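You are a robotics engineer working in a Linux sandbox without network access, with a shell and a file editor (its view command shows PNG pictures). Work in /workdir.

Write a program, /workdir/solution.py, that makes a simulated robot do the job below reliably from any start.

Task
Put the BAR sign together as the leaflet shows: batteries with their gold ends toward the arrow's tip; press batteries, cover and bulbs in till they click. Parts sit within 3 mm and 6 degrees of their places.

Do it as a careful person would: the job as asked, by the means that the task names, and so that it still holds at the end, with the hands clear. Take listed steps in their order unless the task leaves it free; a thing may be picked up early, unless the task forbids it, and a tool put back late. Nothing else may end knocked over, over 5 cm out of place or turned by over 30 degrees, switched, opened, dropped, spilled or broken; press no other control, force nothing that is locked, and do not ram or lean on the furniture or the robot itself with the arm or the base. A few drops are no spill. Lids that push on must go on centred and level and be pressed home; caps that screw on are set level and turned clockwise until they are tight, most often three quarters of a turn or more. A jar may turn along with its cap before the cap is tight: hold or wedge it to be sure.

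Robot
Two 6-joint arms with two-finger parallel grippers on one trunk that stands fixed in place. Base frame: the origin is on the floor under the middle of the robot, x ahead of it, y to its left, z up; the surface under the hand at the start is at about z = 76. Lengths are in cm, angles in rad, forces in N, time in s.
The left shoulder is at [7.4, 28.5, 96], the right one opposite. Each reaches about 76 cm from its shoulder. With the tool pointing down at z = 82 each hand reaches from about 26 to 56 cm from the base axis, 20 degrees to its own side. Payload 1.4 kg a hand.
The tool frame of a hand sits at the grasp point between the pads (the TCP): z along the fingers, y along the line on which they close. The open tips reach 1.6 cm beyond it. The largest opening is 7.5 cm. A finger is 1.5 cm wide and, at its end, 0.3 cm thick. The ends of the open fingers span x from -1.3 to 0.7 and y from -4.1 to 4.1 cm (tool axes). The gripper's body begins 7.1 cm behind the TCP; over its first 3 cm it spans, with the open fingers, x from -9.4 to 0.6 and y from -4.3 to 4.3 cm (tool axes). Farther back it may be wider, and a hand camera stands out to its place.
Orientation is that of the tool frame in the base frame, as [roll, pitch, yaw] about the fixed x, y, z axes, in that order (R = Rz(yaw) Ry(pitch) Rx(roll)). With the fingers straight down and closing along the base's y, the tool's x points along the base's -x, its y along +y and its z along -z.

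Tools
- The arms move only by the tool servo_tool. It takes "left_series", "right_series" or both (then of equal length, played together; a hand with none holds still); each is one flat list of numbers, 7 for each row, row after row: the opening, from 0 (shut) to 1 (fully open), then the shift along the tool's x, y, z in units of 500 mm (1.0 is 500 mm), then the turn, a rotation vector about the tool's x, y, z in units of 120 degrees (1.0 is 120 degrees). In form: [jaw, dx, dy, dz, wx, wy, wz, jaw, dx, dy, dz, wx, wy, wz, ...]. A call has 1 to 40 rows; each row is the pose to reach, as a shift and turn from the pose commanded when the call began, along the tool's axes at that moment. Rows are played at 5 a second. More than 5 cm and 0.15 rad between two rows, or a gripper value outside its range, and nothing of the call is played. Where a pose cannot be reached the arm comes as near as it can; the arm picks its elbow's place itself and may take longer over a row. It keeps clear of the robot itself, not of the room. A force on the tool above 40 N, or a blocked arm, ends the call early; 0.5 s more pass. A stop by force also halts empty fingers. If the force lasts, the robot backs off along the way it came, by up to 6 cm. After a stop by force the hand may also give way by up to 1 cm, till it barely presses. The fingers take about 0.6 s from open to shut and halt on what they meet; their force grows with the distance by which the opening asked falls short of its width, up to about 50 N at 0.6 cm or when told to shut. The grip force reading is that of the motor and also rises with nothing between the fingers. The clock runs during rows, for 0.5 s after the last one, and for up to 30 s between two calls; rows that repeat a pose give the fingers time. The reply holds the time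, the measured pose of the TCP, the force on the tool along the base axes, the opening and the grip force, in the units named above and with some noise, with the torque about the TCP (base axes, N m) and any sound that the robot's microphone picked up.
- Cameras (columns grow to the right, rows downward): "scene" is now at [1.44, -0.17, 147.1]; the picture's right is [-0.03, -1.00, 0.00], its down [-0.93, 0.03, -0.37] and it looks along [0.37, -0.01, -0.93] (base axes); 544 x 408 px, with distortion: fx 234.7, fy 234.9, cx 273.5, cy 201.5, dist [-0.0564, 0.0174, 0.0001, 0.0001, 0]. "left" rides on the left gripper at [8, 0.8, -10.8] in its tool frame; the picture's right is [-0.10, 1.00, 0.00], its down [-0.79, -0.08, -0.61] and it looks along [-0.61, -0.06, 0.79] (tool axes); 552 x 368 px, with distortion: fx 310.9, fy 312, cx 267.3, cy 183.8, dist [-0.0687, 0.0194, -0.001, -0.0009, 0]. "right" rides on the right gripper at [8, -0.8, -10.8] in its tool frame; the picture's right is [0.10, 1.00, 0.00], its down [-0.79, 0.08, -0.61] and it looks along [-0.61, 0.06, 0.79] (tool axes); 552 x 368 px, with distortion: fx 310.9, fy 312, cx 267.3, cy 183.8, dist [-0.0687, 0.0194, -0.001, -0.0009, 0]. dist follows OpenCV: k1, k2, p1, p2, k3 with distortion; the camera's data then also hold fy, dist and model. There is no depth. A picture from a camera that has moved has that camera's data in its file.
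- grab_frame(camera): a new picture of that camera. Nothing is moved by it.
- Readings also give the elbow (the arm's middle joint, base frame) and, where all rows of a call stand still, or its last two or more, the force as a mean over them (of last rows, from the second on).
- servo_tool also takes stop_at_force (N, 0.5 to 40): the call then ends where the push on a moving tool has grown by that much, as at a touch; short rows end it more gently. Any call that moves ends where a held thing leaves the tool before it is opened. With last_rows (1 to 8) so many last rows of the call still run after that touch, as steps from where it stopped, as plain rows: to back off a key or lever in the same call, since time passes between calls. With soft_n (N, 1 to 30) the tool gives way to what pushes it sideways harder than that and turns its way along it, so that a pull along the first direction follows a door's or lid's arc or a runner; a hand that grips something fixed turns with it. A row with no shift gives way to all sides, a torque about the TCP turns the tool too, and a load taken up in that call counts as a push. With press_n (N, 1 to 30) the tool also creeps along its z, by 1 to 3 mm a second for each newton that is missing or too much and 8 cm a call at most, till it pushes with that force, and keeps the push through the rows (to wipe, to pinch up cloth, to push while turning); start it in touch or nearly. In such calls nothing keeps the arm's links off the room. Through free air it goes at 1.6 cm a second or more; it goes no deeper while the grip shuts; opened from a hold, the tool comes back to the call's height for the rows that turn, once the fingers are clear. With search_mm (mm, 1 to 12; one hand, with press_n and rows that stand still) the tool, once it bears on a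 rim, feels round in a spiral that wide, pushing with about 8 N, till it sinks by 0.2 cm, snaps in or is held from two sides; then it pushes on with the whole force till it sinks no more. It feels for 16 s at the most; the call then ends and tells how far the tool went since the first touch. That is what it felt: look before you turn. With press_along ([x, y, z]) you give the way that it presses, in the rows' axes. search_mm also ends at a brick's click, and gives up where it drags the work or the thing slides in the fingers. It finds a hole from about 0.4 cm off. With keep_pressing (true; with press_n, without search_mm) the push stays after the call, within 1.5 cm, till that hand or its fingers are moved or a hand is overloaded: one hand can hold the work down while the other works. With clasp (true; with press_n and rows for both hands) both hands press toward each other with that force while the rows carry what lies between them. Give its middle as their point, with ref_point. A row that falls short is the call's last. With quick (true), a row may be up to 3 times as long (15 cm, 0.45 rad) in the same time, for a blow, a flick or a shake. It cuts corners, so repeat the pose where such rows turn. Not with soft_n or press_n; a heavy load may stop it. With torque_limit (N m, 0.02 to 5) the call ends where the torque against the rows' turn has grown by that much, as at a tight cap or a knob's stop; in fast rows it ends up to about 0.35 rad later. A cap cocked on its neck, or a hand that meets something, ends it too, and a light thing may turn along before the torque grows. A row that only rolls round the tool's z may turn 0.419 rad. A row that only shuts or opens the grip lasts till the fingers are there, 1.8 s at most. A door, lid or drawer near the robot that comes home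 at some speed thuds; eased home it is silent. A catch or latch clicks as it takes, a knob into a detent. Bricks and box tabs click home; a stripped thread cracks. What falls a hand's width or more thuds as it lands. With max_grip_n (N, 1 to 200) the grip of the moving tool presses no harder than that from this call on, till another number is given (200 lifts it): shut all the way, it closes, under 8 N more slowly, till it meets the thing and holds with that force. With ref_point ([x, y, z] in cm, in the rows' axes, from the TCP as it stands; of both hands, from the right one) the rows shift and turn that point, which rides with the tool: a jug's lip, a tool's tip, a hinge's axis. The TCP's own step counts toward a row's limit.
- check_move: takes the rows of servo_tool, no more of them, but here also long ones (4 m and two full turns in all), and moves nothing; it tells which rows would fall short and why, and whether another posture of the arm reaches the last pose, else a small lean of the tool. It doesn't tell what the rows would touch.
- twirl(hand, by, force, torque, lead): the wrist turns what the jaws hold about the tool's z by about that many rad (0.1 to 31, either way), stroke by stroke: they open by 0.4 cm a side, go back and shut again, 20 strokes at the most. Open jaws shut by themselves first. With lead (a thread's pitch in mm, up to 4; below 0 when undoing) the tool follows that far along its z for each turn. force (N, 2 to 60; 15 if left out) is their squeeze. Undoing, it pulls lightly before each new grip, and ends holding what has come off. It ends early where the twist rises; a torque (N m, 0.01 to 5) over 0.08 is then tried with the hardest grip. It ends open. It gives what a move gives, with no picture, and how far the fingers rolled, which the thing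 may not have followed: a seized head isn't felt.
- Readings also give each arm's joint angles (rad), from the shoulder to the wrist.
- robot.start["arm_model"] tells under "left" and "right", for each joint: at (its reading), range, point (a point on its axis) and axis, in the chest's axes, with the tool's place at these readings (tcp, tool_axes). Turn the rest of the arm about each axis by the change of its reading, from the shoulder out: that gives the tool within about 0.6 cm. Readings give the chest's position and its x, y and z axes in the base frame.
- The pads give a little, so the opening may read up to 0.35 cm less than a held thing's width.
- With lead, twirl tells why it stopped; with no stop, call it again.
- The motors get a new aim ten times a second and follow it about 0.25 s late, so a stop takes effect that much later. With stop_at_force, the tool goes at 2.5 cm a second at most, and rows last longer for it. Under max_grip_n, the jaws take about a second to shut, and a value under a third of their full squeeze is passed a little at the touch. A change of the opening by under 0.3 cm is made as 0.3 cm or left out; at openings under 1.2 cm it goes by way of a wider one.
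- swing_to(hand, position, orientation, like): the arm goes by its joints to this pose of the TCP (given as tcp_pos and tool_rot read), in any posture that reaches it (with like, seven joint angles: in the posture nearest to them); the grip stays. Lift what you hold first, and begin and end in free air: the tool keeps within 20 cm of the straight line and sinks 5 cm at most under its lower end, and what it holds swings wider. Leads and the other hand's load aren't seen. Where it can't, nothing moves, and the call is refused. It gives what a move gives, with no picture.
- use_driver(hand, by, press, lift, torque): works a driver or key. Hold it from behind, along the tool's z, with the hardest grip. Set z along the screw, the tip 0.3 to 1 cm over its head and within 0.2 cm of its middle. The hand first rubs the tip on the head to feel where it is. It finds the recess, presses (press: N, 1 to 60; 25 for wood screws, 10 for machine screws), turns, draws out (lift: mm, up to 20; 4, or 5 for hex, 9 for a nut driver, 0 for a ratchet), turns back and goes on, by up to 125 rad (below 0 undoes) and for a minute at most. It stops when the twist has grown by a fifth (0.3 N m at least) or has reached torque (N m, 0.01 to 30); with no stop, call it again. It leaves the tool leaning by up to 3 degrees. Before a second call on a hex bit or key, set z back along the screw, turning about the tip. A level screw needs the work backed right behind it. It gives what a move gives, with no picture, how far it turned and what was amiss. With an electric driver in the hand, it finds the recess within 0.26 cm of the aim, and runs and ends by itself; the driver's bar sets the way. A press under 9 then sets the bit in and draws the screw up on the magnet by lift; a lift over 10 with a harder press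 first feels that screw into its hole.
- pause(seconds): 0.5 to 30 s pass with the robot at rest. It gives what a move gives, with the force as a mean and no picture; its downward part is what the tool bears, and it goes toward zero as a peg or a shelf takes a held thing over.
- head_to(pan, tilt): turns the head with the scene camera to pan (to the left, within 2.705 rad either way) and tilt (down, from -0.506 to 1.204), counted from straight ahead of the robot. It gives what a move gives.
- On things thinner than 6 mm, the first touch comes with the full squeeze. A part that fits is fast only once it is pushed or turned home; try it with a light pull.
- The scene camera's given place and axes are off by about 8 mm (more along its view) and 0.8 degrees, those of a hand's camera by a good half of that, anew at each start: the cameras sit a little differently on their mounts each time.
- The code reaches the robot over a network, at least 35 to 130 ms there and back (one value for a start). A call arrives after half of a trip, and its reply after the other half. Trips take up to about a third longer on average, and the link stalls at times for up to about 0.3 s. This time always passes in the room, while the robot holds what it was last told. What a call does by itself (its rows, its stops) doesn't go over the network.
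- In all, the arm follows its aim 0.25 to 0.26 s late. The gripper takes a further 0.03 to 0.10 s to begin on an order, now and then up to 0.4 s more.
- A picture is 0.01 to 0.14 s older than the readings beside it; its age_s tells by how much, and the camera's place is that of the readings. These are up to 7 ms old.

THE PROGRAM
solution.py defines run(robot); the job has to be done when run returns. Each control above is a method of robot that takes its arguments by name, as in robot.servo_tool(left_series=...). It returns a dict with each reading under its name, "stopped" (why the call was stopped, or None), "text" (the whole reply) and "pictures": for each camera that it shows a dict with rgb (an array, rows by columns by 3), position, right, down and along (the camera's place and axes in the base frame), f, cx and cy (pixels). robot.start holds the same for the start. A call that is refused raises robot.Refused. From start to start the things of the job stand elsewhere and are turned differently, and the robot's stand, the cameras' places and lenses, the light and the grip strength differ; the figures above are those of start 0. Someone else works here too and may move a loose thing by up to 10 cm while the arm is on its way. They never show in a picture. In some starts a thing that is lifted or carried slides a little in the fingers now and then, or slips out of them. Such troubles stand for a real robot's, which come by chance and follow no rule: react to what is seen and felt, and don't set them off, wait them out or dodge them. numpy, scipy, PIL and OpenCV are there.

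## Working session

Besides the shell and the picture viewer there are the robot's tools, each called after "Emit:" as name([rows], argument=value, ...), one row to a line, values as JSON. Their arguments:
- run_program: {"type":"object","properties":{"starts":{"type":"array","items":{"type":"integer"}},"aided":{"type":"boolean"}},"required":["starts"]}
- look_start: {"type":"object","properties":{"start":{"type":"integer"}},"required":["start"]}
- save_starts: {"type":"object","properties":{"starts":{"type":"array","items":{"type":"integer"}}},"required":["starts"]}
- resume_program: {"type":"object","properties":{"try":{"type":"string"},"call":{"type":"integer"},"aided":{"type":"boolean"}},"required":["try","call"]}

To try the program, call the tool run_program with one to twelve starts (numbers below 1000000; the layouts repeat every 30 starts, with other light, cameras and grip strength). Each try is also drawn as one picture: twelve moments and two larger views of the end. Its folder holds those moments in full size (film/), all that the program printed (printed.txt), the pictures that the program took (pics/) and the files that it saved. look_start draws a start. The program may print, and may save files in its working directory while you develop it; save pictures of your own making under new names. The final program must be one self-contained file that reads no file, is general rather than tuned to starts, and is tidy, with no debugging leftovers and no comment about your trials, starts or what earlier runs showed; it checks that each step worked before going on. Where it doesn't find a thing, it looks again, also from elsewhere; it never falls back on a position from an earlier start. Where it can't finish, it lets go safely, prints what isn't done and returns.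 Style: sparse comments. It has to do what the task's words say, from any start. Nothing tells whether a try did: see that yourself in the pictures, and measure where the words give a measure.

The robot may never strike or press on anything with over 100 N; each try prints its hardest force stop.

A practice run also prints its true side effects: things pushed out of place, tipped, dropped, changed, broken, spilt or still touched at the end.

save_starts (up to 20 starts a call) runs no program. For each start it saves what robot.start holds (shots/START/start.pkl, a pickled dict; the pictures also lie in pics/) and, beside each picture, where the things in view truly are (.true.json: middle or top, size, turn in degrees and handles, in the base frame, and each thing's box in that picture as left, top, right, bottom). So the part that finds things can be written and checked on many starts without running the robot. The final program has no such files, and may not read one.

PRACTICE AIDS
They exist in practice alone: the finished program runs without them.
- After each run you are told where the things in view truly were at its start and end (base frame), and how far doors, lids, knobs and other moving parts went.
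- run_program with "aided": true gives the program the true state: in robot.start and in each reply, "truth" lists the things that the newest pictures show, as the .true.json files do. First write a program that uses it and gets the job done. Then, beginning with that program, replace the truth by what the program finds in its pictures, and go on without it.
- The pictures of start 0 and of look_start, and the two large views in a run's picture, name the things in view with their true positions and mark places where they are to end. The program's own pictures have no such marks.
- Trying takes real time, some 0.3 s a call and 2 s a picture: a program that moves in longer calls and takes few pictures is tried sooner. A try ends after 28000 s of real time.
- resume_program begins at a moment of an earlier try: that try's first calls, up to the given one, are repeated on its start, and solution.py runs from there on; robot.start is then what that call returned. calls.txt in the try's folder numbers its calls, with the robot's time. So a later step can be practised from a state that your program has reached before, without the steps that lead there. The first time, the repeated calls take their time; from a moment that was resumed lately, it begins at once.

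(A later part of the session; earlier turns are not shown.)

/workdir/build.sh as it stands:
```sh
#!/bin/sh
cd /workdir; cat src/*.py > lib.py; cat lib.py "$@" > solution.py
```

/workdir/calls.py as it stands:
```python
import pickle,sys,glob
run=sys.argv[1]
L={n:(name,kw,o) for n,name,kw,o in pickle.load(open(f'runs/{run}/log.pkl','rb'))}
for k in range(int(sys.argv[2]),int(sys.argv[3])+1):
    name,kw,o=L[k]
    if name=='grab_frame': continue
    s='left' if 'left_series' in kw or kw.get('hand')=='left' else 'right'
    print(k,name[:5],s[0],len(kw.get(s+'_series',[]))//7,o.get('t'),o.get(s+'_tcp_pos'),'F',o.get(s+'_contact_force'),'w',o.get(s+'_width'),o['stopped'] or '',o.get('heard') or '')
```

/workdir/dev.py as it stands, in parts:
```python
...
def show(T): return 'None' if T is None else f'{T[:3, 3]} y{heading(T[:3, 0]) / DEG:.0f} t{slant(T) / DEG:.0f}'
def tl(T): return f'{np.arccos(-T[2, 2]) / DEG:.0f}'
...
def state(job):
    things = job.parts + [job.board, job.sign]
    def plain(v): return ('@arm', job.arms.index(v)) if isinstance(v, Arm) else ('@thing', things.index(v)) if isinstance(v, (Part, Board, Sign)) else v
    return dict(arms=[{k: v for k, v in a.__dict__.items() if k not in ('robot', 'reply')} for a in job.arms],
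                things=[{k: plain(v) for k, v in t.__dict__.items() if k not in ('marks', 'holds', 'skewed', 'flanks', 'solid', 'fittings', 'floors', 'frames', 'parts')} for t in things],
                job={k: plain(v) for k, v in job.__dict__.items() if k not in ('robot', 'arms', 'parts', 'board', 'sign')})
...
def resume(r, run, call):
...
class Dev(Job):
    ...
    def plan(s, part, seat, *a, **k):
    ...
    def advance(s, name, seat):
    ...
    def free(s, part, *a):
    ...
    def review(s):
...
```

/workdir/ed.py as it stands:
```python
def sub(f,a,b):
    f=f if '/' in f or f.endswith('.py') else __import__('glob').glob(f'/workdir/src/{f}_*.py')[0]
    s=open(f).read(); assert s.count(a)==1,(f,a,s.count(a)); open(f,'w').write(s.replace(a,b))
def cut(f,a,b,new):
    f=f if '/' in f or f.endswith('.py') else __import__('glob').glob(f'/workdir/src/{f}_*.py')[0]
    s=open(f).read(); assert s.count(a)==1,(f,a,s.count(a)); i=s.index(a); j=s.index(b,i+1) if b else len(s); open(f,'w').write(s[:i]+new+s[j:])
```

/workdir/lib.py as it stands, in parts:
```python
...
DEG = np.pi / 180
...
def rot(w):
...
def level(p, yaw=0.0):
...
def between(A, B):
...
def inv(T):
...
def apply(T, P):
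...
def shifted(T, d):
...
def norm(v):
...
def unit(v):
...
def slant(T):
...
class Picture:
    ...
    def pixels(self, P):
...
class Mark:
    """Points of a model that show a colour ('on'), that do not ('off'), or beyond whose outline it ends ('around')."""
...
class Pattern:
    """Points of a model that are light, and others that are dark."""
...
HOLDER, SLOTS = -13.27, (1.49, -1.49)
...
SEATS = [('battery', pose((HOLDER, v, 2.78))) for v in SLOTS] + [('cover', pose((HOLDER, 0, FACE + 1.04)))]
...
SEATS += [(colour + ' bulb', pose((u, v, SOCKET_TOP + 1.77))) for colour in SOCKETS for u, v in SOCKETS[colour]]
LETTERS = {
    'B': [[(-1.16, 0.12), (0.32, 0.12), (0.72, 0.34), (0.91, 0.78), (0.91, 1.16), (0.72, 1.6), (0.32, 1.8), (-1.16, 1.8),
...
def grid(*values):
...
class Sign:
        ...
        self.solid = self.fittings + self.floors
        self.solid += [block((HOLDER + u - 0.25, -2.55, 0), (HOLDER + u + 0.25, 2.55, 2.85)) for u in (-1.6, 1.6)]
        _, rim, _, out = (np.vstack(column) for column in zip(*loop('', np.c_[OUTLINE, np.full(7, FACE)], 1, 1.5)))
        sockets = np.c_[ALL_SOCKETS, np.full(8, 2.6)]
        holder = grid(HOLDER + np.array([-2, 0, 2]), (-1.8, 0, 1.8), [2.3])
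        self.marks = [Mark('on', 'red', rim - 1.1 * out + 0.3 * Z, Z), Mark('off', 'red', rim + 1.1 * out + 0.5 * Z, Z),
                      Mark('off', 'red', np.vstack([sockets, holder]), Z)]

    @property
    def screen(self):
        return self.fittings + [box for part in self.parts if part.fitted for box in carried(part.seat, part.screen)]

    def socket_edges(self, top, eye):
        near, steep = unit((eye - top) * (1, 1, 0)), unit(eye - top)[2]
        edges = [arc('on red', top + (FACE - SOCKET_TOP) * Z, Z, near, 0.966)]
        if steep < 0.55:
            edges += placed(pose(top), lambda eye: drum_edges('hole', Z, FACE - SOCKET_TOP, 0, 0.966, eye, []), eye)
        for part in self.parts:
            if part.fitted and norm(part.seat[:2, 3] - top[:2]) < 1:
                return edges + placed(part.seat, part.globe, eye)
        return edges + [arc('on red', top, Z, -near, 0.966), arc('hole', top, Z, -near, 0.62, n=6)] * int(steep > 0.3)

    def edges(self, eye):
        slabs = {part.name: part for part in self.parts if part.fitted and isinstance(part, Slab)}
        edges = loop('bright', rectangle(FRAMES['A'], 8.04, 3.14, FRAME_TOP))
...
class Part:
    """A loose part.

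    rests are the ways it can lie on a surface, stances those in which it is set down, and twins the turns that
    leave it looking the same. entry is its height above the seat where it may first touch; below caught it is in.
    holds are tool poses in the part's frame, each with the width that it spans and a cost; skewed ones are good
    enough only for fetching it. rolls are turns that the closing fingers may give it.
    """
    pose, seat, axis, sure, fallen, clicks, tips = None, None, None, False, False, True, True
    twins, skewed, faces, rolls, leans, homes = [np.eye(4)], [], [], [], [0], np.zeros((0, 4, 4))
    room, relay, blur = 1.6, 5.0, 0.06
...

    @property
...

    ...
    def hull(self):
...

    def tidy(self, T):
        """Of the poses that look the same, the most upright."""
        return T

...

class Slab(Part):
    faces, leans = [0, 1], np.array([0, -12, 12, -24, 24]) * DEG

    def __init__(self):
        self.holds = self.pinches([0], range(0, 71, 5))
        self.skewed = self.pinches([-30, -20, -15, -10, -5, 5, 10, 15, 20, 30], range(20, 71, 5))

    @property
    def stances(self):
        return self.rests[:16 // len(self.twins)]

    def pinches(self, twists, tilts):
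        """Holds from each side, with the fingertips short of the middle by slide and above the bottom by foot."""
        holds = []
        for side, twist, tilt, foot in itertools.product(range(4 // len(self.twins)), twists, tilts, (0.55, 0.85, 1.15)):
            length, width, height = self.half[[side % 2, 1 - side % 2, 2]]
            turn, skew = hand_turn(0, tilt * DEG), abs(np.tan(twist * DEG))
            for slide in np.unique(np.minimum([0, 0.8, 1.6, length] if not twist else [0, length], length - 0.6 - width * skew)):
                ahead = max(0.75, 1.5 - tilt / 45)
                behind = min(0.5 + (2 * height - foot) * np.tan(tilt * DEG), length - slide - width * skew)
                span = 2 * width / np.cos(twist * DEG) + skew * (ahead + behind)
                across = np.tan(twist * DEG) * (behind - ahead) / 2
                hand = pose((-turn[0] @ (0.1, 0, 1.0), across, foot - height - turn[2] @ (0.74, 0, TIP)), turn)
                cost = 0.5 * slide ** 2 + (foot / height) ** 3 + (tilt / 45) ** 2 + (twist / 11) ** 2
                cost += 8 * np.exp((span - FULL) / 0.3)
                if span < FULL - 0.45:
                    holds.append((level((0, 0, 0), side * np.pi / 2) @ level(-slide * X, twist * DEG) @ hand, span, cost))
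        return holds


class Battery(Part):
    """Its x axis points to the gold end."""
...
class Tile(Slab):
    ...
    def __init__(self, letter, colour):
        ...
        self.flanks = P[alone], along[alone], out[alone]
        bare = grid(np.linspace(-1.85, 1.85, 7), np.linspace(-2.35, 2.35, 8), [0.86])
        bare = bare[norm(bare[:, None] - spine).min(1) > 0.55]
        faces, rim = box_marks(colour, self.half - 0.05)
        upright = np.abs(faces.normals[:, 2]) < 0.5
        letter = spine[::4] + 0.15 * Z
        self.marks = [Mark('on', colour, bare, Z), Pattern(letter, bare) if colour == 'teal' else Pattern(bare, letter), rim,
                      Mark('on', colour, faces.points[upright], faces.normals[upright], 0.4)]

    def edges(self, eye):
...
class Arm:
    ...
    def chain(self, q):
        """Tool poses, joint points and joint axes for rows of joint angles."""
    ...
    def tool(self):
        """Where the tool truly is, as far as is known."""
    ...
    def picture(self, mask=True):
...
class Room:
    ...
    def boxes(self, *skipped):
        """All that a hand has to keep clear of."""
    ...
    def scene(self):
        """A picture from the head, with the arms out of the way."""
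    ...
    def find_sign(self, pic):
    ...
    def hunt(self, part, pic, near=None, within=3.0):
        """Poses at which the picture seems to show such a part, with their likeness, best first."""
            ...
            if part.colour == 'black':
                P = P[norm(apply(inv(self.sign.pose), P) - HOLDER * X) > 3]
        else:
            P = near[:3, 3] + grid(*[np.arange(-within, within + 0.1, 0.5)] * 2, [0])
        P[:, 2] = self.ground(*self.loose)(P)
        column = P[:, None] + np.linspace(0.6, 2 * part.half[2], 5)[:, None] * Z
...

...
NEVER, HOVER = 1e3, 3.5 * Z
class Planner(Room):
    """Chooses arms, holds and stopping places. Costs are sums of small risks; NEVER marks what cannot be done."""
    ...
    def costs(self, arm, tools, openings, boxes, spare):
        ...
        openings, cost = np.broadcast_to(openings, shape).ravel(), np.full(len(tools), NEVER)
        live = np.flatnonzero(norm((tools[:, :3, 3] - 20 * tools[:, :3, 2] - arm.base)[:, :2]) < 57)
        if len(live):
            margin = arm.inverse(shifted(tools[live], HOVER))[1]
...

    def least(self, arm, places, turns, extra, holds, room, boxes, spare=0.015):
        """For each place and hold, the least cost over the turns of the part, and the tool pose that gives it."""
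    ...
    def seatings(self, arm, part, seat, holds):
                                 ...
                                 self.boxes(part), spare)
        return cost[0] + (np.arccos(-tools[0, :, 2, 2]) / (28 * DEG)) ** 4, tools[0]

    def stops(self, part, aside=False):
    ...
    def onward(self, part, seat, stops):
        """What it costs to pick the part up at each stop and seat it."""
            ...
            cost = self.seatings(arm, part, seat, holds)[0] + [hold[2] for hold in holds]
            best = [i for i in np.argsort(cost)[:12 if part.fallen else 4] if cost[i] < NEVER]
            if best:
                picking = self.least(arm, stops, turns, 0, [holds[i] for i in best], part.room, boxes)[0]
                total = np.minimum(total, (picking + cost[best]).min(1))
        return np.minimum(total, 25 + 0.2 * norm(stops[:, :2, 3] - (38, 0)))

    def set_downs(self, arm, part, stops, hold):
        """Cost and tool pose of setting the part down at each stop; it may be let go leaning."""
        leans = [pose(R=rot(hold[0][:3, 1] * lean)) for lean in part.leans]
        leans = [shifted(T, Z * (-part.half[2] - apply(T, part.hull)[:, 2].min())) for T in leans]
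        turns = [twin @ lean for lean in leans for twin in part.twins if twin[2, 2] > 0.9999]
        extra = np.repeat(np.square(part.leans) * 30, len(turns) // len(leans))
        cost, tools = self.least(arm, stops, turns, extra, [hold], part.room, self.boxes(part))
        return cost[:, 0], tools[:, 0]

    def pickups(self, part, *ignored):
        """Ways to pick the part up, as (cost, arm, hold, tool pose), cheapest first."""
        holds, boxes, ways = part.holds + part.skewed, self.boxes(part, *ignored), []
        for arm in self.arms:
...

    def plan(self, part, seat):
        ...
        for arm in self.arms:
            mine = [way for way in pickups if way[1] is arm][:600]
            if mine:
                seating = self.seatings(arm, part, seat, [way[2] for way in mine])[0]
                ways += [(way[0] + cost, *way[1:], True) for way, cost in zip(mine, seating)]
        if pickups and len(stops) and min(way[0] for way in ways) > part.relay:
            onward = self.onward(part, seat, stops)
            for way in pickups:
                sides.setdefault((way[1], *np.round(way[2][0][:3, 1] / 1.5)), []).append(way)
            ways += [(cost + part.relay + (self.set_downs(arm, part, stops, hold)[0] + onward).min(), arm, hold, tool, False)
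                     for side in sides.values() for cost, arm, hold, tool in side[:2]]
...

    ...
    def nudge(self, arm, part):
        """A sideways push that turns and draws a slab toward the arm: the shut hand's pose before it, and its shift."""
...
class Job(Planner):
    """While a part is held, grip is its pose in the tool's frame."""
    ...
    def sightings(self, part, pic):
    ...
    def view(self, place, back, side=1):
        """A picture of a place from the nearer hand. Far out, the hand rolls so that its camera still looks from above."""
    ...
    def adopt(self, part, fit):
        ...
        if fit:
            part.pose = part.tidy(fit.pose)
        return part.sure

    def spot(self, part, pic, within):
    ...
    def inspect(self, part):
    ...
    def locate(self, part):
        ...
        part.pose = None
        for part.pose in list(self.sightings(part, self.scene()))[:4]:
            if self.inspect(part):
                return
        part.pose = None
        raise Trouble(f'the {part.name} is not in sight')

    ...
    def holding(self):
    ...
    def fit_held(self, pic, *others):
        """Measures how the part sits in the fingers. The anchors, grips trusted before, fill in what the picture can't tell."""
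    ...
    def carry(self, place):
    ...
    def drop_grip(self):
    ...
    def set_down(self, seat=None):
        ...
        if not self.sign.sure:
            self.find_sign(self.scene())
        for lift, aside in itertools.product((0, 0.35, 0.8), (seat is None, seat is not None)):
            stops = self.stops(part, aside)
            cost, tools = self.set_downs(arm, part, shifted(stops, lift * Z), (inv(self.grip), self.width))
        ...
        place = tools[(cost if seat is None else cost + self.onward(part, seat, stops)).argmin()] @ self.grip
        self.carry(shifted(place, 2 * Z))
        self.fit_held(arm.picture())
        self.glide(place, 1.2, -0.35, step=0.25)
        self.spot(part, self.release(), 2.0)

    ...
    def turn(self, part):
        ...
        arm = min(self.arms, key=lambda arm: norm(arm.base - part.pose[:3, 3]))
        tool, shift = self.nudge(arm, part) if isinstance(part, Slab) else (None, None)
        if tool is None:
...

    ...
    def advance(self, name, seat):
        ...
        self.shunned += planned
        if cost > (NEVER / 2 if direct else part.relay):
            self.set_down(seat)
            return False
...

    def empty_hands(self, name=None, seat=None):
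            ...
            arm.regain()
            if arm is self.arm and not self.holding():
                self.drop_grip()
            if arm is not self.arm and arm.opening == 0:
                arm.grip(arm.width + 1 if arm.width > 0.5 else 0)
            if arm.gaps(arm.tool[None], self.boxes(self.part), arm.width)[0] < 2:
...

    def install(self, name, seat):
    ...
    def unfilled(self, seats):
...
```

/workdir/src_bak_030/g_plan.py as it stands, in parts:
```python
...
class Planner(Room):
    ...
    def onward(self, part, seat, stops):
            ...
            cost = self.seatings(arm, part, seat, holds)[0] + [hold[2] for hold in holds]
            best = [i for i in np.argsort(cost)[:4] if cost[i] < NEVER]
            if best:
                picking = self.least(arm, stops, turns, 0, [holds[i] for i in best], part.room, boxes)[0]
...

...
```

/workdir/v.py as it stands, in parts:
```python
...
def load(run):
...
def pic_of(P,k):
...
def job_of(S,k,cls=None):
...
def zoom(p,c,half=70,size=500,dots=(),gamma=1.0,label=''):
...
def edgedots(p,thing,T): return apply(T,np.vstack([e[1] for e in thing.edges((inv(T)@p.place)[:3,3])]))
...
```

View /workdir/v/a.png

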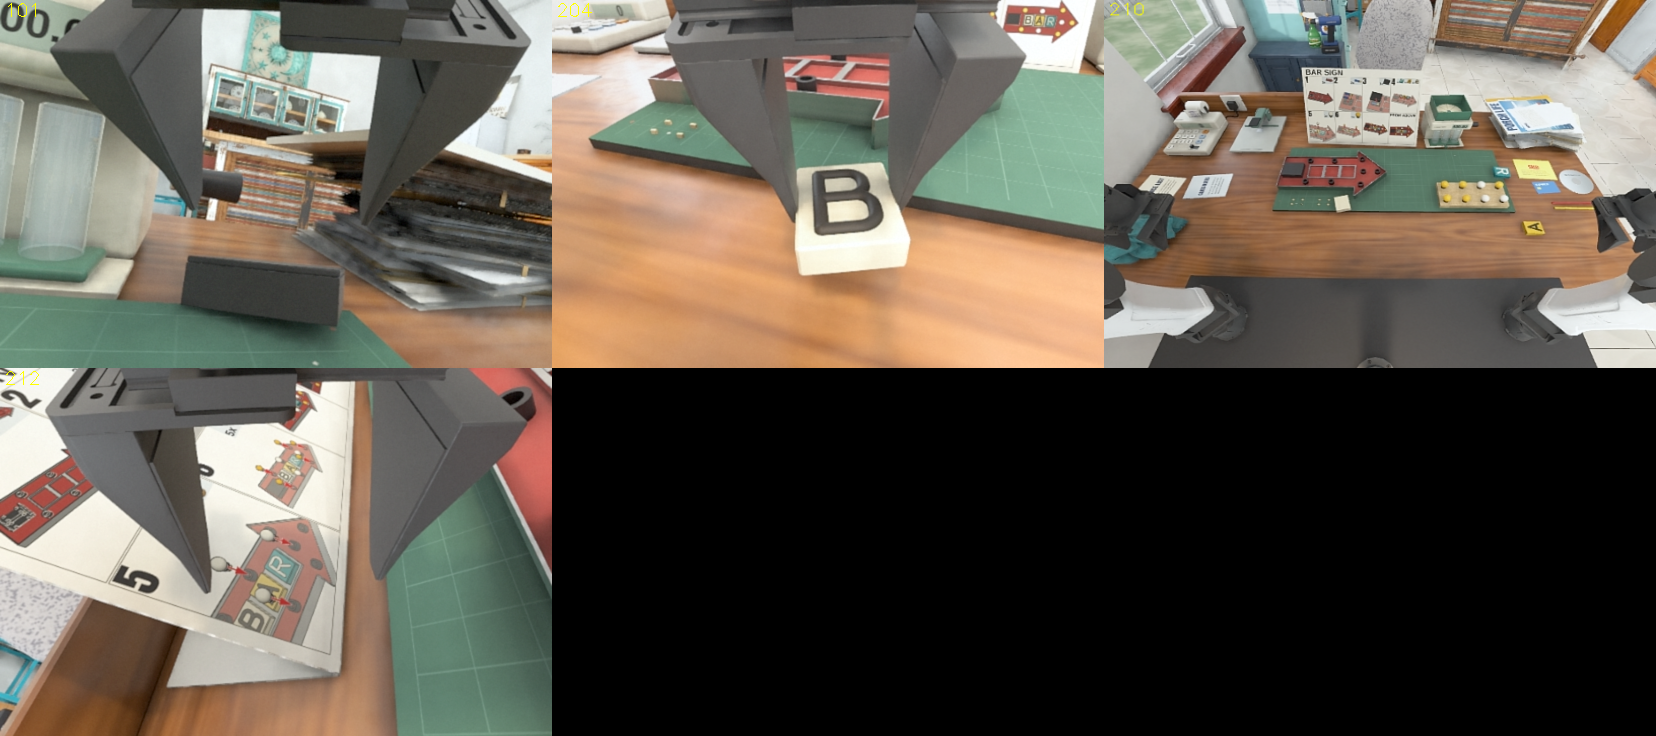

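```bash
cd /workdir && ls runs | awk -F_ '{print $1}' | uniq -c | tr '\n' ' '; echo; python3 calls.py 035_start64 197 209 | cut -c1-200; python3 - <<'EOF'
from v import *
P,S=load('035_start64')
ims=[]
for k in sorted(P):
    if 205<k<240:
        p=pic_of(P,k); u=p.pixels(np.array([42.7,12.3,78.1])); print(k,p.side,u)
EOF
```

```text
      1 002       1 003       1 004       1 005       1 006       1 007       1 008       1 009       1 010       1 011       1 012       1 013       1 014       3 015       8 016       2 017       4 018       3 019       2 020       3 021       5 022       2 023       2 024       4 025       4 026       6 027       6 028       6 029       1 030       8 031      12 032       1 033       1 034      10 035 
198 servo r 29 392.6 [20.24, -48.25, 99.32] F [1.6, -1.4, 1.3] w 7.48  
199 servo l 22 397.5 [33.75, 5.09, 82.56] F [-1.9, 1.0, 1.3] w 5.99  
201 servo l 7 399.7 [33.87, 5.29, 78.93] F [0.3, -0.5, 0.4] w 5.99  
202 servo l 4 401.2 [33.88, 5.36, 78.82] F [-1.0, -0.4, 0.5] w 4.29  
203 servo l 3 402.5 [33.9, 5.28, 82.44] F [5.2, -4.8, -1.3] w 4.29  
205 servo l 13 405.5 [51.35, 14.91, 86.82] F [0.6, -0.6, 0.4] w 0.0 stopped in row 10 (left hand): the held thing left the tool; the commanded pose is now the measured one 
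206 swing l 0 406.2 [51.34, 14.9, 86.81] F [0.4, 0.4, 0.2] w 0.0  
207 servo l 4 407.6 [51.34, 14.9, 86.81] F [0.4, -0.5, 0.5] w 0.0  
208 servo l 3 408.7 [51.17, 14.97, 89.68] F [-1.1, 0.1, -1.0] w 0.0  
209 servo l 22 413.7 [19.56, 47.53, 98.93] F [3.7, 3.9, 2.6] w 7.51  
210 scene [234.71 226.25]
212 left [-628.6   937.48]
214 left [1317.4  -874.75]
216 scene [234.71 226.25]
218 left [-650.51  979.57]
220 left [1317.4  -874.75]
222 left [-671.58 1019.75]
224 left [1317.4  -874.75]
226 left [-659.62  996.97]
228 left [1317.4  -874.75]
231 right [528.46 468.8 ]
233 right [-791.75 -879.25]
235 scene [234.71 226.25]
237 left [-636.21  952.14]
239 left [1317.4  -874.75]
```

```bash
cd /workdir && sed -n '60,119p;143,165p' src/b_pictures.py; grep -n "def box_edges" -A22 src/b_pictures.py; grep -n "^def \|^[A-Z].*=" src/a_geometry.py
```

```text
def colour_match(tones, name):
    low, high = np.moveaxis(np.array(COLOURS[name], np.float32).reshape(-1, 3, 1, 1, 2), -1, 0)
    soft = np.array([0.08, 0.08, 30], np.float32).reshape(3, 1, 1)
    return np.clip(0.5 + np.minimum(tones - low, high - tones) / soft, 0, 1).prod(1).max(0)


def balanced_tones(rgb):
    """The three values that COLOURS speaks of, with the camera's cast and brightness taken out by the green mat."""
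    r, g, b = np.moveaxis(np.log(rgb + 10), -1, 0)
    tones = np.stack([r - g, b - g, rgb.max(2)])
    mat = colour_match(tones, 'green') > 0.5
    if mat.mean() > 0.015:
        seen = np.median(tones[:, mat], 1)
        tones[:2] -= np.clip(seen[:2] - MAT[:2], -0.12, 0.12)[:, None, None] * np.clip((258 - tones[2]) / 30, 0, 1)
        tones[2] *= np.clip(MAT[2] / seen[2], 0.7, 1.4) ** 0.7
    return tones


def sample(image, uv, how=cv2.INTER_LINEAR):
    rows = np.asarray(uv, np.float32).reshape(-1, uv.shape[-2], 2)
    return cv2.remap(image, rows, None, how).reshape(uv.shape[:-1] + image.shape[2:])


class Mark:
    """Points of a model that show a colour ('on'), that do not ('off'), or beyond whose outline it ends ('around')."""

    def __init__(self, kind, colour, points, normals, weight=1.0):
        self.kind, self.colour, self.weight = kind, colour, weight
        self.points = np.array(points, float)
        self.normals = np.broadcast_to(normals, self.points.shape)

    def match(self, pic, T):
        turn = T[:, :3, :3].transpose(0, 2, 1)
        P, normals = self.points @ turn + T[:, None, :3, 3], self.normals @ turn
        facing = -(unit(P) * normals).sum(-1)
        weight = np.clip(facing, 0, 0.5) + 1e-6
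        if self.kind == 'around':
            P, weight = P + normals * (0.15 + 1.6 * P[..., 2:] / pic.focal[0]), np.exp(-(facing / 0.25) ** 2) + 1e-6
        uv = pic.project(P)
        match, free = sample(pic.colour(self.colour), uv), sample(pic.free, uv)
        match = free * (match if self.kind == 'on' else 1 - match) + (1 - free) * 0.5
        return (match * weight).sum(1) / weight.sum(1)


class Pattern:
    """Points of a model that are light, and others that are dark."""
    weight = 1.0

    def __init__(self, light, dark):
        self.points = np.vstack([light, dark])
        self.signs = np.r_[np.ones(len(light)), -np.ones(len(dark))]

    def match(self, pic, T):
        uv = pic.project(self.points @ T[:, :3, :3].transpose(0, 2, 1) + T[:, None, :3, 3])
        free = sample(pic.free, uv) + 1e-6
        shares = free / free.sum(1, keepdims=True)
        a, b = (v - (v * shares).sum(1, keepdims=True) for v in (sample(pic.rgb, uv)[..., 0], self.signs))
        agree = (a * b * free).sum(1) / np.sqrt(((a * a + 25) * free).sum(1) * (b * b * free).sum(1) + 1e-9)
        return np.clip(agree, 0, 1) * free.mean(1) + 0.4 * (1 - free.mean(1))


def search(pic, shape, poses, spread, most=6, apart=1.5):
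    """The best of many poses, each improved, as a sorted list of (likeness, pose)."""
    if not len(poses):
        return []
    scores, found = likeness(pic, shape, poses), []
    while len(found) < most and scores.max() > 0.52:
        T = poses[scores.argmax()]
        found.append(climb(pic, shape, T, spread))
        turned = np.einsum('nij,ij->n', poses[:, :3, :3], T[:3, :3]) < 2.4
        scores[(norm(poses[:, :3, 3] - T[:3, 3]) < apart) & ~turned] = 0
    return sorted(found, key=lambda item: -item[0])


# An edge is (kind, points, tangents, outward directions).

def line(kind, a, b, out, spacing=0.6):
    a, b = np.array(a, float), np.array(b, float)
    n = max(1, round(norm(b - a) / spacing))
    return kind, a + np.outer((np.arange(n) + 0.5) / n, b - a), np.tile(unit(b - a), (n, 1)), np.tile(out, (n, 1))


def arc(kind, centre, axis, middle, radius, span=1.3, n=8):
185:def box_edges(kind, half, bevel, eye, spacing=0.33):
186-    """The outline of a box with rounded edges."""
187-    edges = []
188-    for k, a, b in itertools.product(range(3), (-1, 1), (-1, 1)):
189-        along, first, second = np.roll(np.eye(3), -k, 0) * [[1], [a], [b]]
190-        middle, run = (first + second) * (half - bevel), along * (half - 0.2)
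191-        if (first @ (eye - middle)) * (second @ (eye - middle)) < 0:
192-            out = unit(np.cross(along, eye - middle))
193-            out *= np.sign(out @ (first + second))
194-            edges.append(line(kind, middle + bevel * out - run, middle + bevel * out + run, out, spacing))
195-    return edges
196-
197-
198-def drum_edges(kind, axis, low, high, radius, eye, ends):
199-    """The sides of a cylinder, and the outline of the ends whose direction along the axis is listed."""
200-    up = eye - axis * (eye @ axis)
201-    lean, up = min(0.9, radius / norm(up)), unit(up)
202-    edges = []
203-    for s in (-1, 1):
204-        out = lean * up + s * np.sqrt(1 - lean ** 2) * np.cross(axis, up)
205-        edges.append(line(kind, low * axis + radius * out, high * axis + radius * out, out, 0.22))
206-    for s in ends:
207-        centre = axis * (high if s > 0 else low)
11:X, Y, Z = np.eye(3)
12:DOWN = np.diag([-1.0, 1.0, -1.0])
13:DEG = np.pi / 180
21:SETBACKS = (Trouble, ValueError, cv2.error)
26:def rot(w):
30:def rotvec(R):
34:def pose(p=(0, 0, 0), R=np.eye(3)):
40:def level(p, yaw=0.0):
44:def motion(d):
48:def between(A, B):
53:def inv(T):
57:def apply(T, P):
61:def shifted(T, d):
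65:def norm(v):
69:def unit(v):
73:def heading(v):
77:def slant(T):
81:def flat(T, height):
85:def corners(half):
89:def block(low, high):
94:def carried(T, boxes):
98:def clearance(P, boxes, most=6.0):
111:def hidden(eye, P, boxes, own=False):
```

```bash
cd /workdir && python3 - <<'EOF'
from ed import *
# pictures
sub('b','''    """Points of a model that are light, and others that are dark."""''','''    """Points on the top of a model that are light, and others that are dark."""''')
sub('b','''        return np.clip(agree, 0, 1) * free.mean(1) + 0.4 * (1 - free.mean(1))
''','''        shown = (T[:, :3, 2] * T[:, :3, 3]).sum(1) < 0
        return np.where(shown, np.clip(agree, 0, 1) * free.mean(1) + 0.4 * (1 - free.mean(1)), 0.6)
''')
# kit
sub('d','''LETTERS = {''','''FACES = [pose(R=rot(quarters * np.pi / 2)) for quarters in (0 * X, 2 * X, X, -X, Y, -Y)]
LETTERS = {''')
sub('d','''    enough only for fetching it. rolls are turns that the closing fingers may give it.
    """
    pose, seat, axis, sure, fallen, clicks, tips = None, None, None, False, False, True, True
''','''    enough only for fetching it. rolls are turns that the closing fingers may give it. A lost part may lie any
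    way up; mirages are the places where the last searches for it went in vain.
    """
    pose, seat, axis, sure, lost, mirages, clicks, tips = None, None, None, False, False, (), True, True
''')
sub('d','''    @property
    def solid(self):
        return [(np.eye(4), self.half)]
''','''    @property
    def fallen(self):
        return self.pose is not None and slant(self.pose) > 0.8

    @property
    def solid(self):
        return [(np.eye(4), self.half)]
''')
sub('d','''    @property
    def rests(self):
        return [level(Z * self.half[2], yaw) for yaw in np.arange(16) * np.pi / 8]

    @property
    def stances(self):
        return self.rests
''','''    @property
    def rests(self):
        return self.lying(FACES[:1])

    @property
    def stances(self):
        return self.rests
''')
sub('d','''    def tidy(self, T):
        """Of the poses''','''    def lying(self, faces):
        return [level(-Z * apply(face, self.hull)[:, 2].min(), yaw) @ face for face in faces for yaw in np.arange(16) * np.pi / 8]

    def tidy(self, T):
        """Of the poses''')
cut('d','class Slab(Part):','            turn, skew = hand_turn','''class Slab(Part):
    faces, leans = [0, 1, 2], np.array([0, -12, 12, -24, 24]) * DEG

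    def __init__(self):
        self.holds = self.pinches([0], range(0, 71, 5))
        self.twisted = self.pinches([-30, -20, -15, -10, -5, 5, 10, 15, 20, 30], range(20, 71, 5))

    @property
    def rests(self):
        return self.lying(FACES if self.lost else FACES[:1])

    @property
    def stances(self):
        """One that lies face down is first stood on its edge, and from there laid face up."""
        return self.lying(FACES) if self.fallen else self.rests[:16 // len(self.twins)]

    @property
    def skewed(self):
        if not self.fallen:
            return self.twisted
        face = max(FACES, key=lambda face: face[2] @ self.pose[2])
        return self.pinches([-20, -10, 0, 10, 20], range(0, 71, 5), face)

    def pinches(self, twists, tilts, face=FACES[0]):
        """Holds from each side, with the fingertips short of the middle by slide and above the bottom by foot."""
        holds, half = [], np.abs(face[:3, :3]) @ self.half
        sides = 4 // len(self.twins) if face is FACES[0] else 4
        feet = np.array([0.55, 0.85, 1.15]) + max(2 * half[2] - 3, 0)
        for side, twist, tilt, foot in itertools.product(range(sides), twists, tilts, feet):
            length, width, height = half[[side % 2, 1 - side % 2, 2]]
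''')
sub('d','''                    holds.append((level((0, 0, 0), side * np.pi / 2) @ level(-slide * X, twist * DEG) @ hand, span, cost))
''','''                    hand = level((0, 0, 0), side * np.pi / 2) @ level(-slide * X, twist * DEG) @ hand
                    holds.append((inv(face) @ hand, span, cost))
''')
sub('d','''        bare = grid(np.linspace(-1.85, 1.85, 7), np.linspace(-2.35, 2.35, 8), [0.86])
        bare = bare[norm(bare[:, None] - spine).min(1) > 0.55]
''','''        top = grid(np.linspace(-1.85, 1.85, 7), np.linspace(-2.35, 2.35, 8), [0.86])
        bare = top[norm(top[:, None] - spine).min(1) > 0.55]
        plain = np.vstack([bare, -top[::2]])
''')
sub('d','''        self.marks = [Mark('on', colour, bare, Z), Pattern(letter, bare) if colour == 'teal' else Pattern(bare, letter), rim,
                      Mark('on', colour, faces.points[upright], faces.normals[upright], 0.4)]
''','''        self.marks = [Mark('on', colour, plain, unit(plain * Z)), rim,
                      Pattern(letter, bare) if colour == 'teal' else Pattern(bare, letter),
                      Mark('on', colour, faces.points[upright], faces.normals[upright], 0.4)]
''')
sub('d','''    @property
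    def fallen(self):
        return self.pose is None or slant(self.pose) > 0.8

''','')
# room
sub('f','''                P = P[norm(apply(inv(self.sign.pose), P) - HOLDER * X) > 3]
''','''                P = P[norm(apply(inv(self.sign.pose), P) - HOLDER * X) > 3]
            for mirage in itertools.chain(*part.mirages):
                P = P[norm(P[:, :2] - mirage[:2, 3]) > 2.5]
''')
# plan
sub('g','''        live = np.flatnonzero(norm((tools[:, :3, 3] - 20 * tools[:, :3, 2] - arm.base)[:, :2]) < 57)
''','''        wrists = tools[:, :3, 3] - 20 * tools[:, :3, 2]
        live = np.flatnonzero((norm((wrists - arm.base)[:, :2]) < 57) & (tools[:, 2, 2] < -0.3))
''')
sub('g','''            best = [i for i in np.argsort(cost)[:12 if part.fallen else 4] if cost[i] < NEVER]
''','''            best = [i for i in np.argsort(cost)[:4] if cost[i] < NEVER]
''')
sub('g','''        return np.minimum(total, 25 + 0.2 * norm(stops[:, :2, 3] - (38, 0)))
''','''            if part.fallen:
                slope = max(hold[0][2, 2] for hold in holds)
                righting = [hold for hold in holds if hold[0][2, 2] > slope - 0.01]
                total = np.minimum(total, 20 + self.least(arm, stops, turns, 0, righting, part.room, boxes)[0].min(1))
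        return np.minimum(total, 25 + 0.2 * norm(stops[:, :2, 3] - (38, 0)) + 20 * (1 - stops[:, 2, 2]))
''')
cut('g','    def set_downs(','    def pickups(','''    def set_downs(self, arm, part, stops, hold):
        """Cost and tool pose of setting the part down at each stop. It may be let go leaning, but little on its edge."""
        places = stops[:, None] @ np.array([pose(R=rot(hold[0][:3, 1] * lean)) for lean in part.leans])
        lowest = (places[:, :, 2, :3] @ part.hull.T).min(2)
        places[:, :, 2, 3] += lowest[:, :1] - lowest
        turns = [twin for twin in part.twins if twin[2, 2] > 0.9999]
        cost, tools = self.least(arm, places.reshape(-1, 4, 4), turns, 0, [hold], part.room, self.boxes(part))
        toppling = np.outer(np.abs(stops[:, 2, 2]) < 0.5, np.abs(part.leans) > 0.25)
        cost = cost.reshape(toppling.shape) + 30 * np.square(part.leans) + NEVER * toppling
        return cost.min(1), tools.reshape(places.shape)[np.arange(len(stops)), cost.argmin(1)]

''')
sub('g','''                sides.setdefault((way[1], *np.round(way[2][0][:3, 1] / 1.5)), []).append(way)
''','''                closing, pointing = way[2][0][:3, 1:3].T
                sides.setdefault((way[1], *np.round(closing / 1.5), *np.round(3 * pointing * part.fallen)), []).append(way)
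''')
sub('g','''        return cost[0] + (np.arccos(-tools[0, :, 2, 2]) / (28 * DEG)) ** 4, tools[0]
''','''        unread = isinstance(part, Slab) and part.fallen and len(arm.load) + 0 >= 0
        return cost[0] + (np.arccos(-tools[0, :, 2, 2]) / (28 * DEG)) ** 4, tools[0]
''')
sub('g','''        unread = isinstance(part, Slab) and part.fallen and len(arm.load) + 0 >= 0
''','')
sub('g','''            mine = [way for way in pickups if way[1] is arm][:600]
            if mine:
''','''            mine = [way for way in pickups if way[1] is arm][:600]
            if mine and part.ready:
''')
sub('g','''        if pickups and len(stops) and min(way[0] for way in ways) > part.relay:
''','''        if pickups and len(stops) and min((way[0] for way in ways), default=NEVER) > part.relay:
''')
sub('d','''    @property
    def solid(self):
        return [(np.eye(4), self.half)]
''','''    @property
    def ready(self):
        """Whether it can go straight to its seat; a slab has first to be seen face up."""
        return self.axis is not None or not self.fallen

    @property
    def solid(self):
        return [(np.eye(4), self.half)]
''')
# job
sub('h','''            part.pose = part.tidy(fit.pose)
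''','''            part.pose = part.tidy(fit.pose)
            part.lost, part.mirages = part.fallen, ()
''')
sub('h','''        for part.pose in list(self.sightings(part, self.scene()))[:4]:
            if self.inspect(part):
                return
        part.pose = None
''','''        places = list(self.sightings(part, self.scene()))[:4]
        for part.pose in places:
            if self.inspect(part):
                return
        part.pose, part.lost, part.mirages = None, True, (*part.mirages[-2:], places)
''')
sub('h','''            self.find_sign(self.scene())
        for lift, aside''','''            self.find_sign(self.scene())
        part.pose = arm.tool @ self.grip
        for lift, aside''')
sub('h','''        tool, shift = self.nudge(arm, part) if isinstance(part, Slab) else (None, None)''','''        tool, shift = self.nudge(arm, part) if isinstance(part, Slab) and abs(part.pose[2, 2]) > 0.7 else (None, None)''')
sub('h','''        if cost > (NEVER / 2 if direct else part.relay):
''','''        if cost > (NEVER / 2 if direct else part.relay) or not part.ready:
''')
sub('h','''            if arm is self.arm and not self.holding():
                self.drop_grip()
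''','''            if arm is self.arm and not self.holding():
                self.part.lost = True
                self.drop_grip()
''')
EOF
sed -i "s/'holds', 'skewed', 'flanks'/'holds', 'skewed', 'twisted', 'flanks'/" dev.py
./build.sh; cat > t67.py <<'EOF'
from v import *
P,S=load('035_start64'); j=job_of(S,210)
b=[p for p in j.loose if p.name=='tile B'][0]; b.lost=True; b.pose=None
pic=pic_of(P,210); pic.place=j.eye
t=time.time(); found=j.hunt(b,pic); print(time.time()-t)
for s,T in found: print(round(s,2),show(T))
seat=[s for n,s in SEATS if n=='tile B'][0]
b.pose=found[0][1]
for step in range(4):
    t=time.time(); w=Planner.plan(j,b,seat); note=''
    print(show(b.pose),w and f'{w[0]:.1f} {w[1].side} tilt {tl(w[3])} hold {tl(w[2][0])} direct {w[4]}',f'{time.time()-t:.1f}s',flush=True)
    if not w or w[4]: break
    stops=j.stops(b); c,tools=j.set_downs(w[1],b,stops,w[2]); o=j.onward(b,seat,stops); i=(c+o).argmin()
    print('   ->',show(stops[i]),c[i],o[i],'tool tilt',tl(tools[i]),'letter faces',stops[i][:3,2])
    b.pose=stops[i]
EOF
python3 t67.py
```

```text
6.258952617645264
0.88 [43.27 12.41 78.31] y-79 t179
0.88 [42.07 12.12 79.89] y-76 t95
0.88 [42.07 12.12 79.89] y104 t95
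0.87 [43.05 12.13 78.3 ] y-170 t178
0.85 [42.47 12.13 79.37] y-74 t91
0.84 [42.71 12.3  79.4 ] y-35 t92
0.84 [42.61 12.33 79.38] y166 t90
0.84 [42.34 12.23 79.38] y66 t91
[43.27 12.41 78.31] y-79 t179 26.6 left tilt 40 hold 140 direct False 9.9s
   -> [34.8  11.85 78.7 ] y135 t90 0.0836921614305296 20.000104468966875 tool tilt 50 letter faces [0.71 0.71 0.  ]
[34.8  11.85 78.7 ] y135 t90 10.4 left tilt 40 hold 50 direct False 11.7s
   -> [34.8   7.85 76.86] y112 t0 0.3196809573390357 3.189995980879466 tool tilt 50 letter faces [0. 0. 1.]
[34.8   7.85 76.86] y112 t0 3.2 left tilt 0 hold 0 direct True 0.5s
```

```bash
cd /workdir && cat > xr.py <<'EOF'
def main(r):
    job = resume(r, '035_start64', 210)
    part = job.parts[3]; part.pose, part.lost = None, True
    job.review()
    for name, seat in job.unfilled(SEATS)[:1]: job.install(name, seat)
    job.review()
EOF
./build.sh dev.py xr.py
```

```text
(no output)
```

Emit:
resume_program(try="035_start64", call=210, aided=true)

```text
start 64: the program ran to its end; ended at 646 s after 88 calls; force stops 0; side effects: none; picture: runs/036_start64/film.png
truly, at the start (base frame, cm): cream letter tile middle [57.1, -20.1, 78.2], turned -66.0 degrees; yellow letter tile middle [58.2, -30.6, 78.2], turned 88.0 degrees; teal letter tile middle [57.5, -43.5, 78.2], turned 173.0 degrees; yellow globe bulb middle [43.9, -21.5, 79.9], turned -90.0 degrees; yellow globe bulb middle [49.7, -21.5, 79.9], turned -90.0 degrees; white globe bulb middle [43.9, -33.5, 79.9], turned -90.0 degrees; white globe bulb middle [49.7, -33.5, 79.9], turned -90.0 degrees; yellow globe bulb middle [49.7, -27.5, 79.9], turned -90.0 degrees; yellow globe bulb middle [49.7, -39.5, 79.9], turned -90.0 degrees; white globe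 bulb middle [43.9, -39.5, 79.9], turned -90.0 degrees; yellow globe bulb middle [43.9, -27.5, 79.9], turned -90.0 degrees; battery middle [42.2, 10.6, 77.9], turned -99.0 degrees; battery middle [40.7, 29.3, 77.9], turned -168.0 degrees; battery cover middle [71.0, -39.7, 78.2], turned 59.0 degrees; blunt pencil middle [42.5, -65.1, 76.4], turned -91.0 degrees; blunt pencil middle [44.7, -65.1, 76.4], turned -90.0 degrees
truly, at the end (base frame, cm): cream letter tile middle [56.0, 21.0, 80.0], turned -90.0 degrees; yellow letter tile middle [34.4, -47.6, 77.0], turned 0.0 degrees; teal letter tile middle [57.5, -43.5, 78.2], turned 173.0 degrees; yellow globe bulb middle [43.9, -21.5, 79.9], turned -90.0 degrees; yellow globe bulb middle [49.7, -21.5, 79.9], turned -90.0 degrees; white globe bulb middle [43.9, -33.5, 79.9], turned -90.0 degrees; white globe bulb middle [49.7, -33.5, 79.9], turned -90.0 degrees; yellow globe bulb middle [49.7, -27.5, 79.9], turned -90.0 degrees; yellow globe bulb middle [49.7, -39.5, 79.9], turned -90.0 degrees; white globe bulb middle [43.9, -39.5, 79.9], turned -90.0 degrees; yellow globe bulb middle [43.9, -27.5, 79.9], turned -90.0 degrees; battery cover middle [56.0, 28.5, 80.1], turned -90.0 degrees; teal t-shirt middle [29.1, 68.9, 79.1], its own corners (two of the hem, then the upper outer ends) [[25.9, 67.8, 76.9], [28.5, 67.1, 76.1], [34.9, 60.3, 76.1], [26.4, 78.9, 76.2]], the middle of its top edge [33.5, 70.6, 76.2], 21% lying open; blunt pencil middle [42.5, -65.1, 76.4], turned -91.0 degrees; blunt pencil middle [44.7, -65.1, 76.4], turned -90.0 degrees; folded booklet middle [51.0, 58.0, 76.1], turned 5.0 degrees
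truly, parts that move: coin tube rack slides from 0 (shut) to 40 (open) mm: -0 at the start, -0 to -0 on the way, 0 at the end; coin sorter crank turns from 0 (shut) to 360 (open) degrees: -0 at the start, -0 to -0 on the way, 0 at the end
```

```bash
cd /workdir && cut -c1-180 runs/036_start64/out.txt | head -60
```

```text
210  REVIEW
211 board [55.8  -4.14 77.2 ] y-90 t0 sign [56.25 16.59 77.2 ] y-90 t0
    tile B [42.07 12.12 79.89] y-76 t95 T[42.7, 10.9, 78.1] y-76 t180
211 AUDIT [0.4  0.4  0.86]
211 ADVANCE tile B [-5.8  0. ] t 0 real 9
213  spot tile B 62/1.00 [42.96 12.5  78.48] y105 t180 T[42.7, 10.9, 78.1] y-76 t180
213  plan tile B 26.6 right tilt 45 span 5.4 direct False
216  spot tile B 52/0.96 [43.13 12.41 78.59] y104 t180 T[42.7, 10.9, 78.1] y-76 t180
217   landed [ 0.11 -0.18 -0.35]
220   held 36/1.00 d[-0.03  0.01 -0.04] [ 1.   0.8 -0.1] w5.29 at [0.07 0.01 1.25]
220  set down 
222   held 53/0.98 d[0.47 0.01 0.51] [-0.6 16.6 -0.3] w5.29 at [0.53 0.02 1.75]
228  spot tile B 62/1.00 [ 36.53 -10.68  77.31] y137 t177 T[34.4, -9.7, 78.3] y-43 t106
228 ADVANCE tile B [-5.8  0. ] t 472 real 100
228  plan tile B 27.2 left tilt 32 span 5.4 direct False
231  spot tile B 62/1.00 [ 36.26 -10.56  77.58] y138 t179 T[34.4, -9.7, 78.3] y-43 t106
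232   landed [-0.07  0.04  0.01]
235   held 38/1.00 d[ 0.01  0.01 -0.09] [ 0.5  0.2 -0.2] w5.29 at [0.37 0.01 1.41]
235  set down 
237   held 28/0.85 d[ 0.55 -0.02  0.59] [ 0.7 23.7  0.8] w5.29 at [ 0.91 -0.01  2.  ]
243  spot tile B 62/1.00 [36.   12.84 77.5 ] y-141 t175 T[35.8, 11.4, 76.9] y-141 t180
243 ADVANCE tile B [-5.8  0. ] t 521 real 178
243  plan tile B 27.2 left tilt 39 span 5.4 direct False
246  spot tile B 58/0.94 [35.88 12.69 77.4 ] y-141 t179 T[35.8, 11.4, 76.9] y-141 t180
247   landed [ 0.05 -0.03  0.03]
250   held 38/1.00 d[0.01 0.01 0.05] [-0.1  1.   0.6] w5.29 at [0.46 0.01 1.51]
250  set down 
253   held 22/0.58 d[0.02 0.   0.04] [ 0.3 -0.  -0.2] w5.29 at [0.48 0.01 1.55]
259  spot tile B 51/0.82 [35.03 11.76 77.95] y-10 t86 T[34.5, 10.3, 78.2] y45 t90
259 ADVANCE tile B [-5.8  0. ] t 566 real 251
259  plan tile B 10.3 left tilt 36 span 5.4 direct False
262  spot tile B 58/0.94 [34.39 11.31 78.49] y-72 t92 T[34.5, 10.3, 78.2] y45 t90
264  spot tile B 49/0.79 [34.21 11.39 78.74] y-151 t95 T[34.5, 10.3, 78.2] y45 t90
266   landed [-0.2   0.04  0.32]
269   held 38/0.93 d[-0.05  0.05 -0.01] [ 0.7 -1.3  0.2] w5.32 at [0.21 0.05 1.48]
269  set down 
271   held 33/0.82 d[-0.01 -0.03 -0.05] [ 0.4 -0.6  0.2] w5.32 at [0.19 0.02 1.43]
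277  spot tile B 98/0.71 [45.82 -0.21 78.32] y134 t1 T[45.6, -1.6, 78.2] y135 t0
277 ADVANCE tile B [-5.8  0. ] t 611 real 345
277  plan tile B 4.7 left tilt 10 span 5.4 direct True
279  spot tile B 134/0.96 [45.91 -0.27 78.38] y135 t1 T[45.6, -1.6, 78.2] y135 t0
280   landed [-0.02 -0.08  0.11]
283   held 112/0.97 d[-0.12  0.01 -0.19] [-0.3 -0.5  0.2] w5.29 at [-0.62  0.01  1.73]
286   obs [-0.31  0.16  3.38] [ 0.5 -0.2  0.1] sign 182/0.98 held 111/0.96 d[ 0.01 -0.   -0.02] [ 0.2 -0.1  0.2] w5.29 T[55.7, 21.2, 83.4] y-90 t0
288   obs [-0.13  0.01  0.81] [0.2 0.3 0.1] sign 188/0.92 held 111/0.96 d[-0. -0.  0.] [-0.1 -0.1 -0.1] w5.29 T[55.9, 21.0, 80.8] y-90 t0
291   obs [-0.04 -0.02  0.02] [-0.1 -0.2 -0.1] sign 154/0.94 held 94/0.93 d[ 0.01  0.   -0.01] [0.  0.  0.1] w5.29 T[56.0, 21.0, 80.0] y-90 t0
296   seated True T[56.0, 21.0, 80.0] y-90 t0
296  REVIEW
298 board [55.8  -4.14 77.2 ] y-90 t0 sign [56.25 16.59 77.2 ] y-90 t0
298 AUDIT [0.4  0.4  0.87 0.93]
```

```bash
cd /workdir && cat > t68.py <<'EOF'
from v import *
P,S=load('036_start64'); ims=[]
ks=sorted(S)
for k in (220,222,235,237,250,253):
    p=pic_of(P,k); nxt=min(x for x in ks if x>k); j=job_of(S,k); j2=job_of(S,nxt)
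    b=j.part; T0=p.tool@j.grip
    j.arm.robot=None
    f=Job.fit_held(j,p); T1=p.tool@j.grip
    ims.append(zoom(p,T0[:3,3],130,500,[(edgedots(p,b,T0),(0,0,255)),(edgedots(p,b,T1),(0,255,0))]))
cv2.imwrite('v/a.png',np.vstack([np.hstack(ims[:3]),np.hstack(ims[3:])]))
EOF
python3 t68.py
```

```text
(no output)
```

View /workdir/v/a.png

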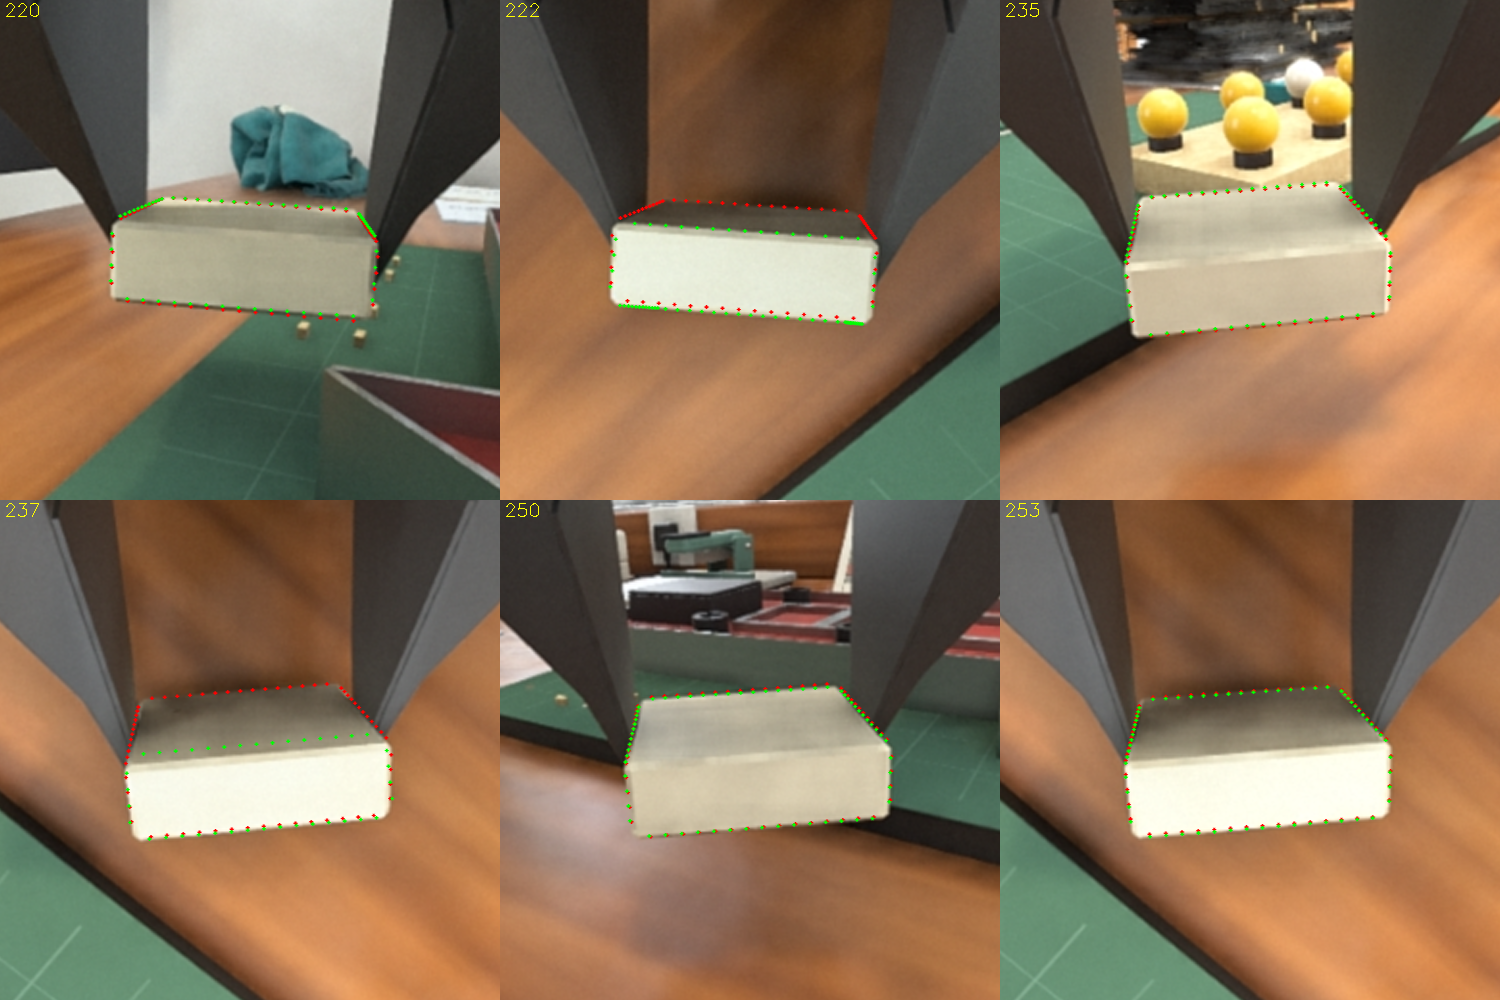

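```bash
cd /workdir && python3 - <<'EOF'
from ed import *
sub('h','''        self.carry(shifted(place, 2 * Z))
        self.fit_held(arm.picture())
''','''        righting = not part.ready
        self.carry(shifted(place, 2 * Z))
        if not righting:  # on edge, a slab's shaded face misleads the camera
            self.fit_held(arm.picture())
''')
EOF
cat > xr.py <<'EOF'
def main(r):
    job = resume(r, '035_start64', 158)
    part = job.parts[2]; part.pose = part.pose @ FACES[1]; part.lost = True
    adopt = job.adopt
    def keep(p, fit):
        if fit and p is part: fit.pose = min((fit.pose @ F @ t for F in FACES[:2] for t in p.twins), key=lambda T: norm(between(p.pose, T)[:3]))
        return adopt(p, fit)
    job.adopt = keep
    for _ in range(4):
        job.advance('cover', SEATS[2][1])
        job.view(part.pose[:3, 3], 10); job.scene()
        if not part.fallen: break
    job.view(part.pose[:3, 3], 15, -1)
    job.review()
EOF
./build.sh dev.py xr.py
```

```text
(no output)
```

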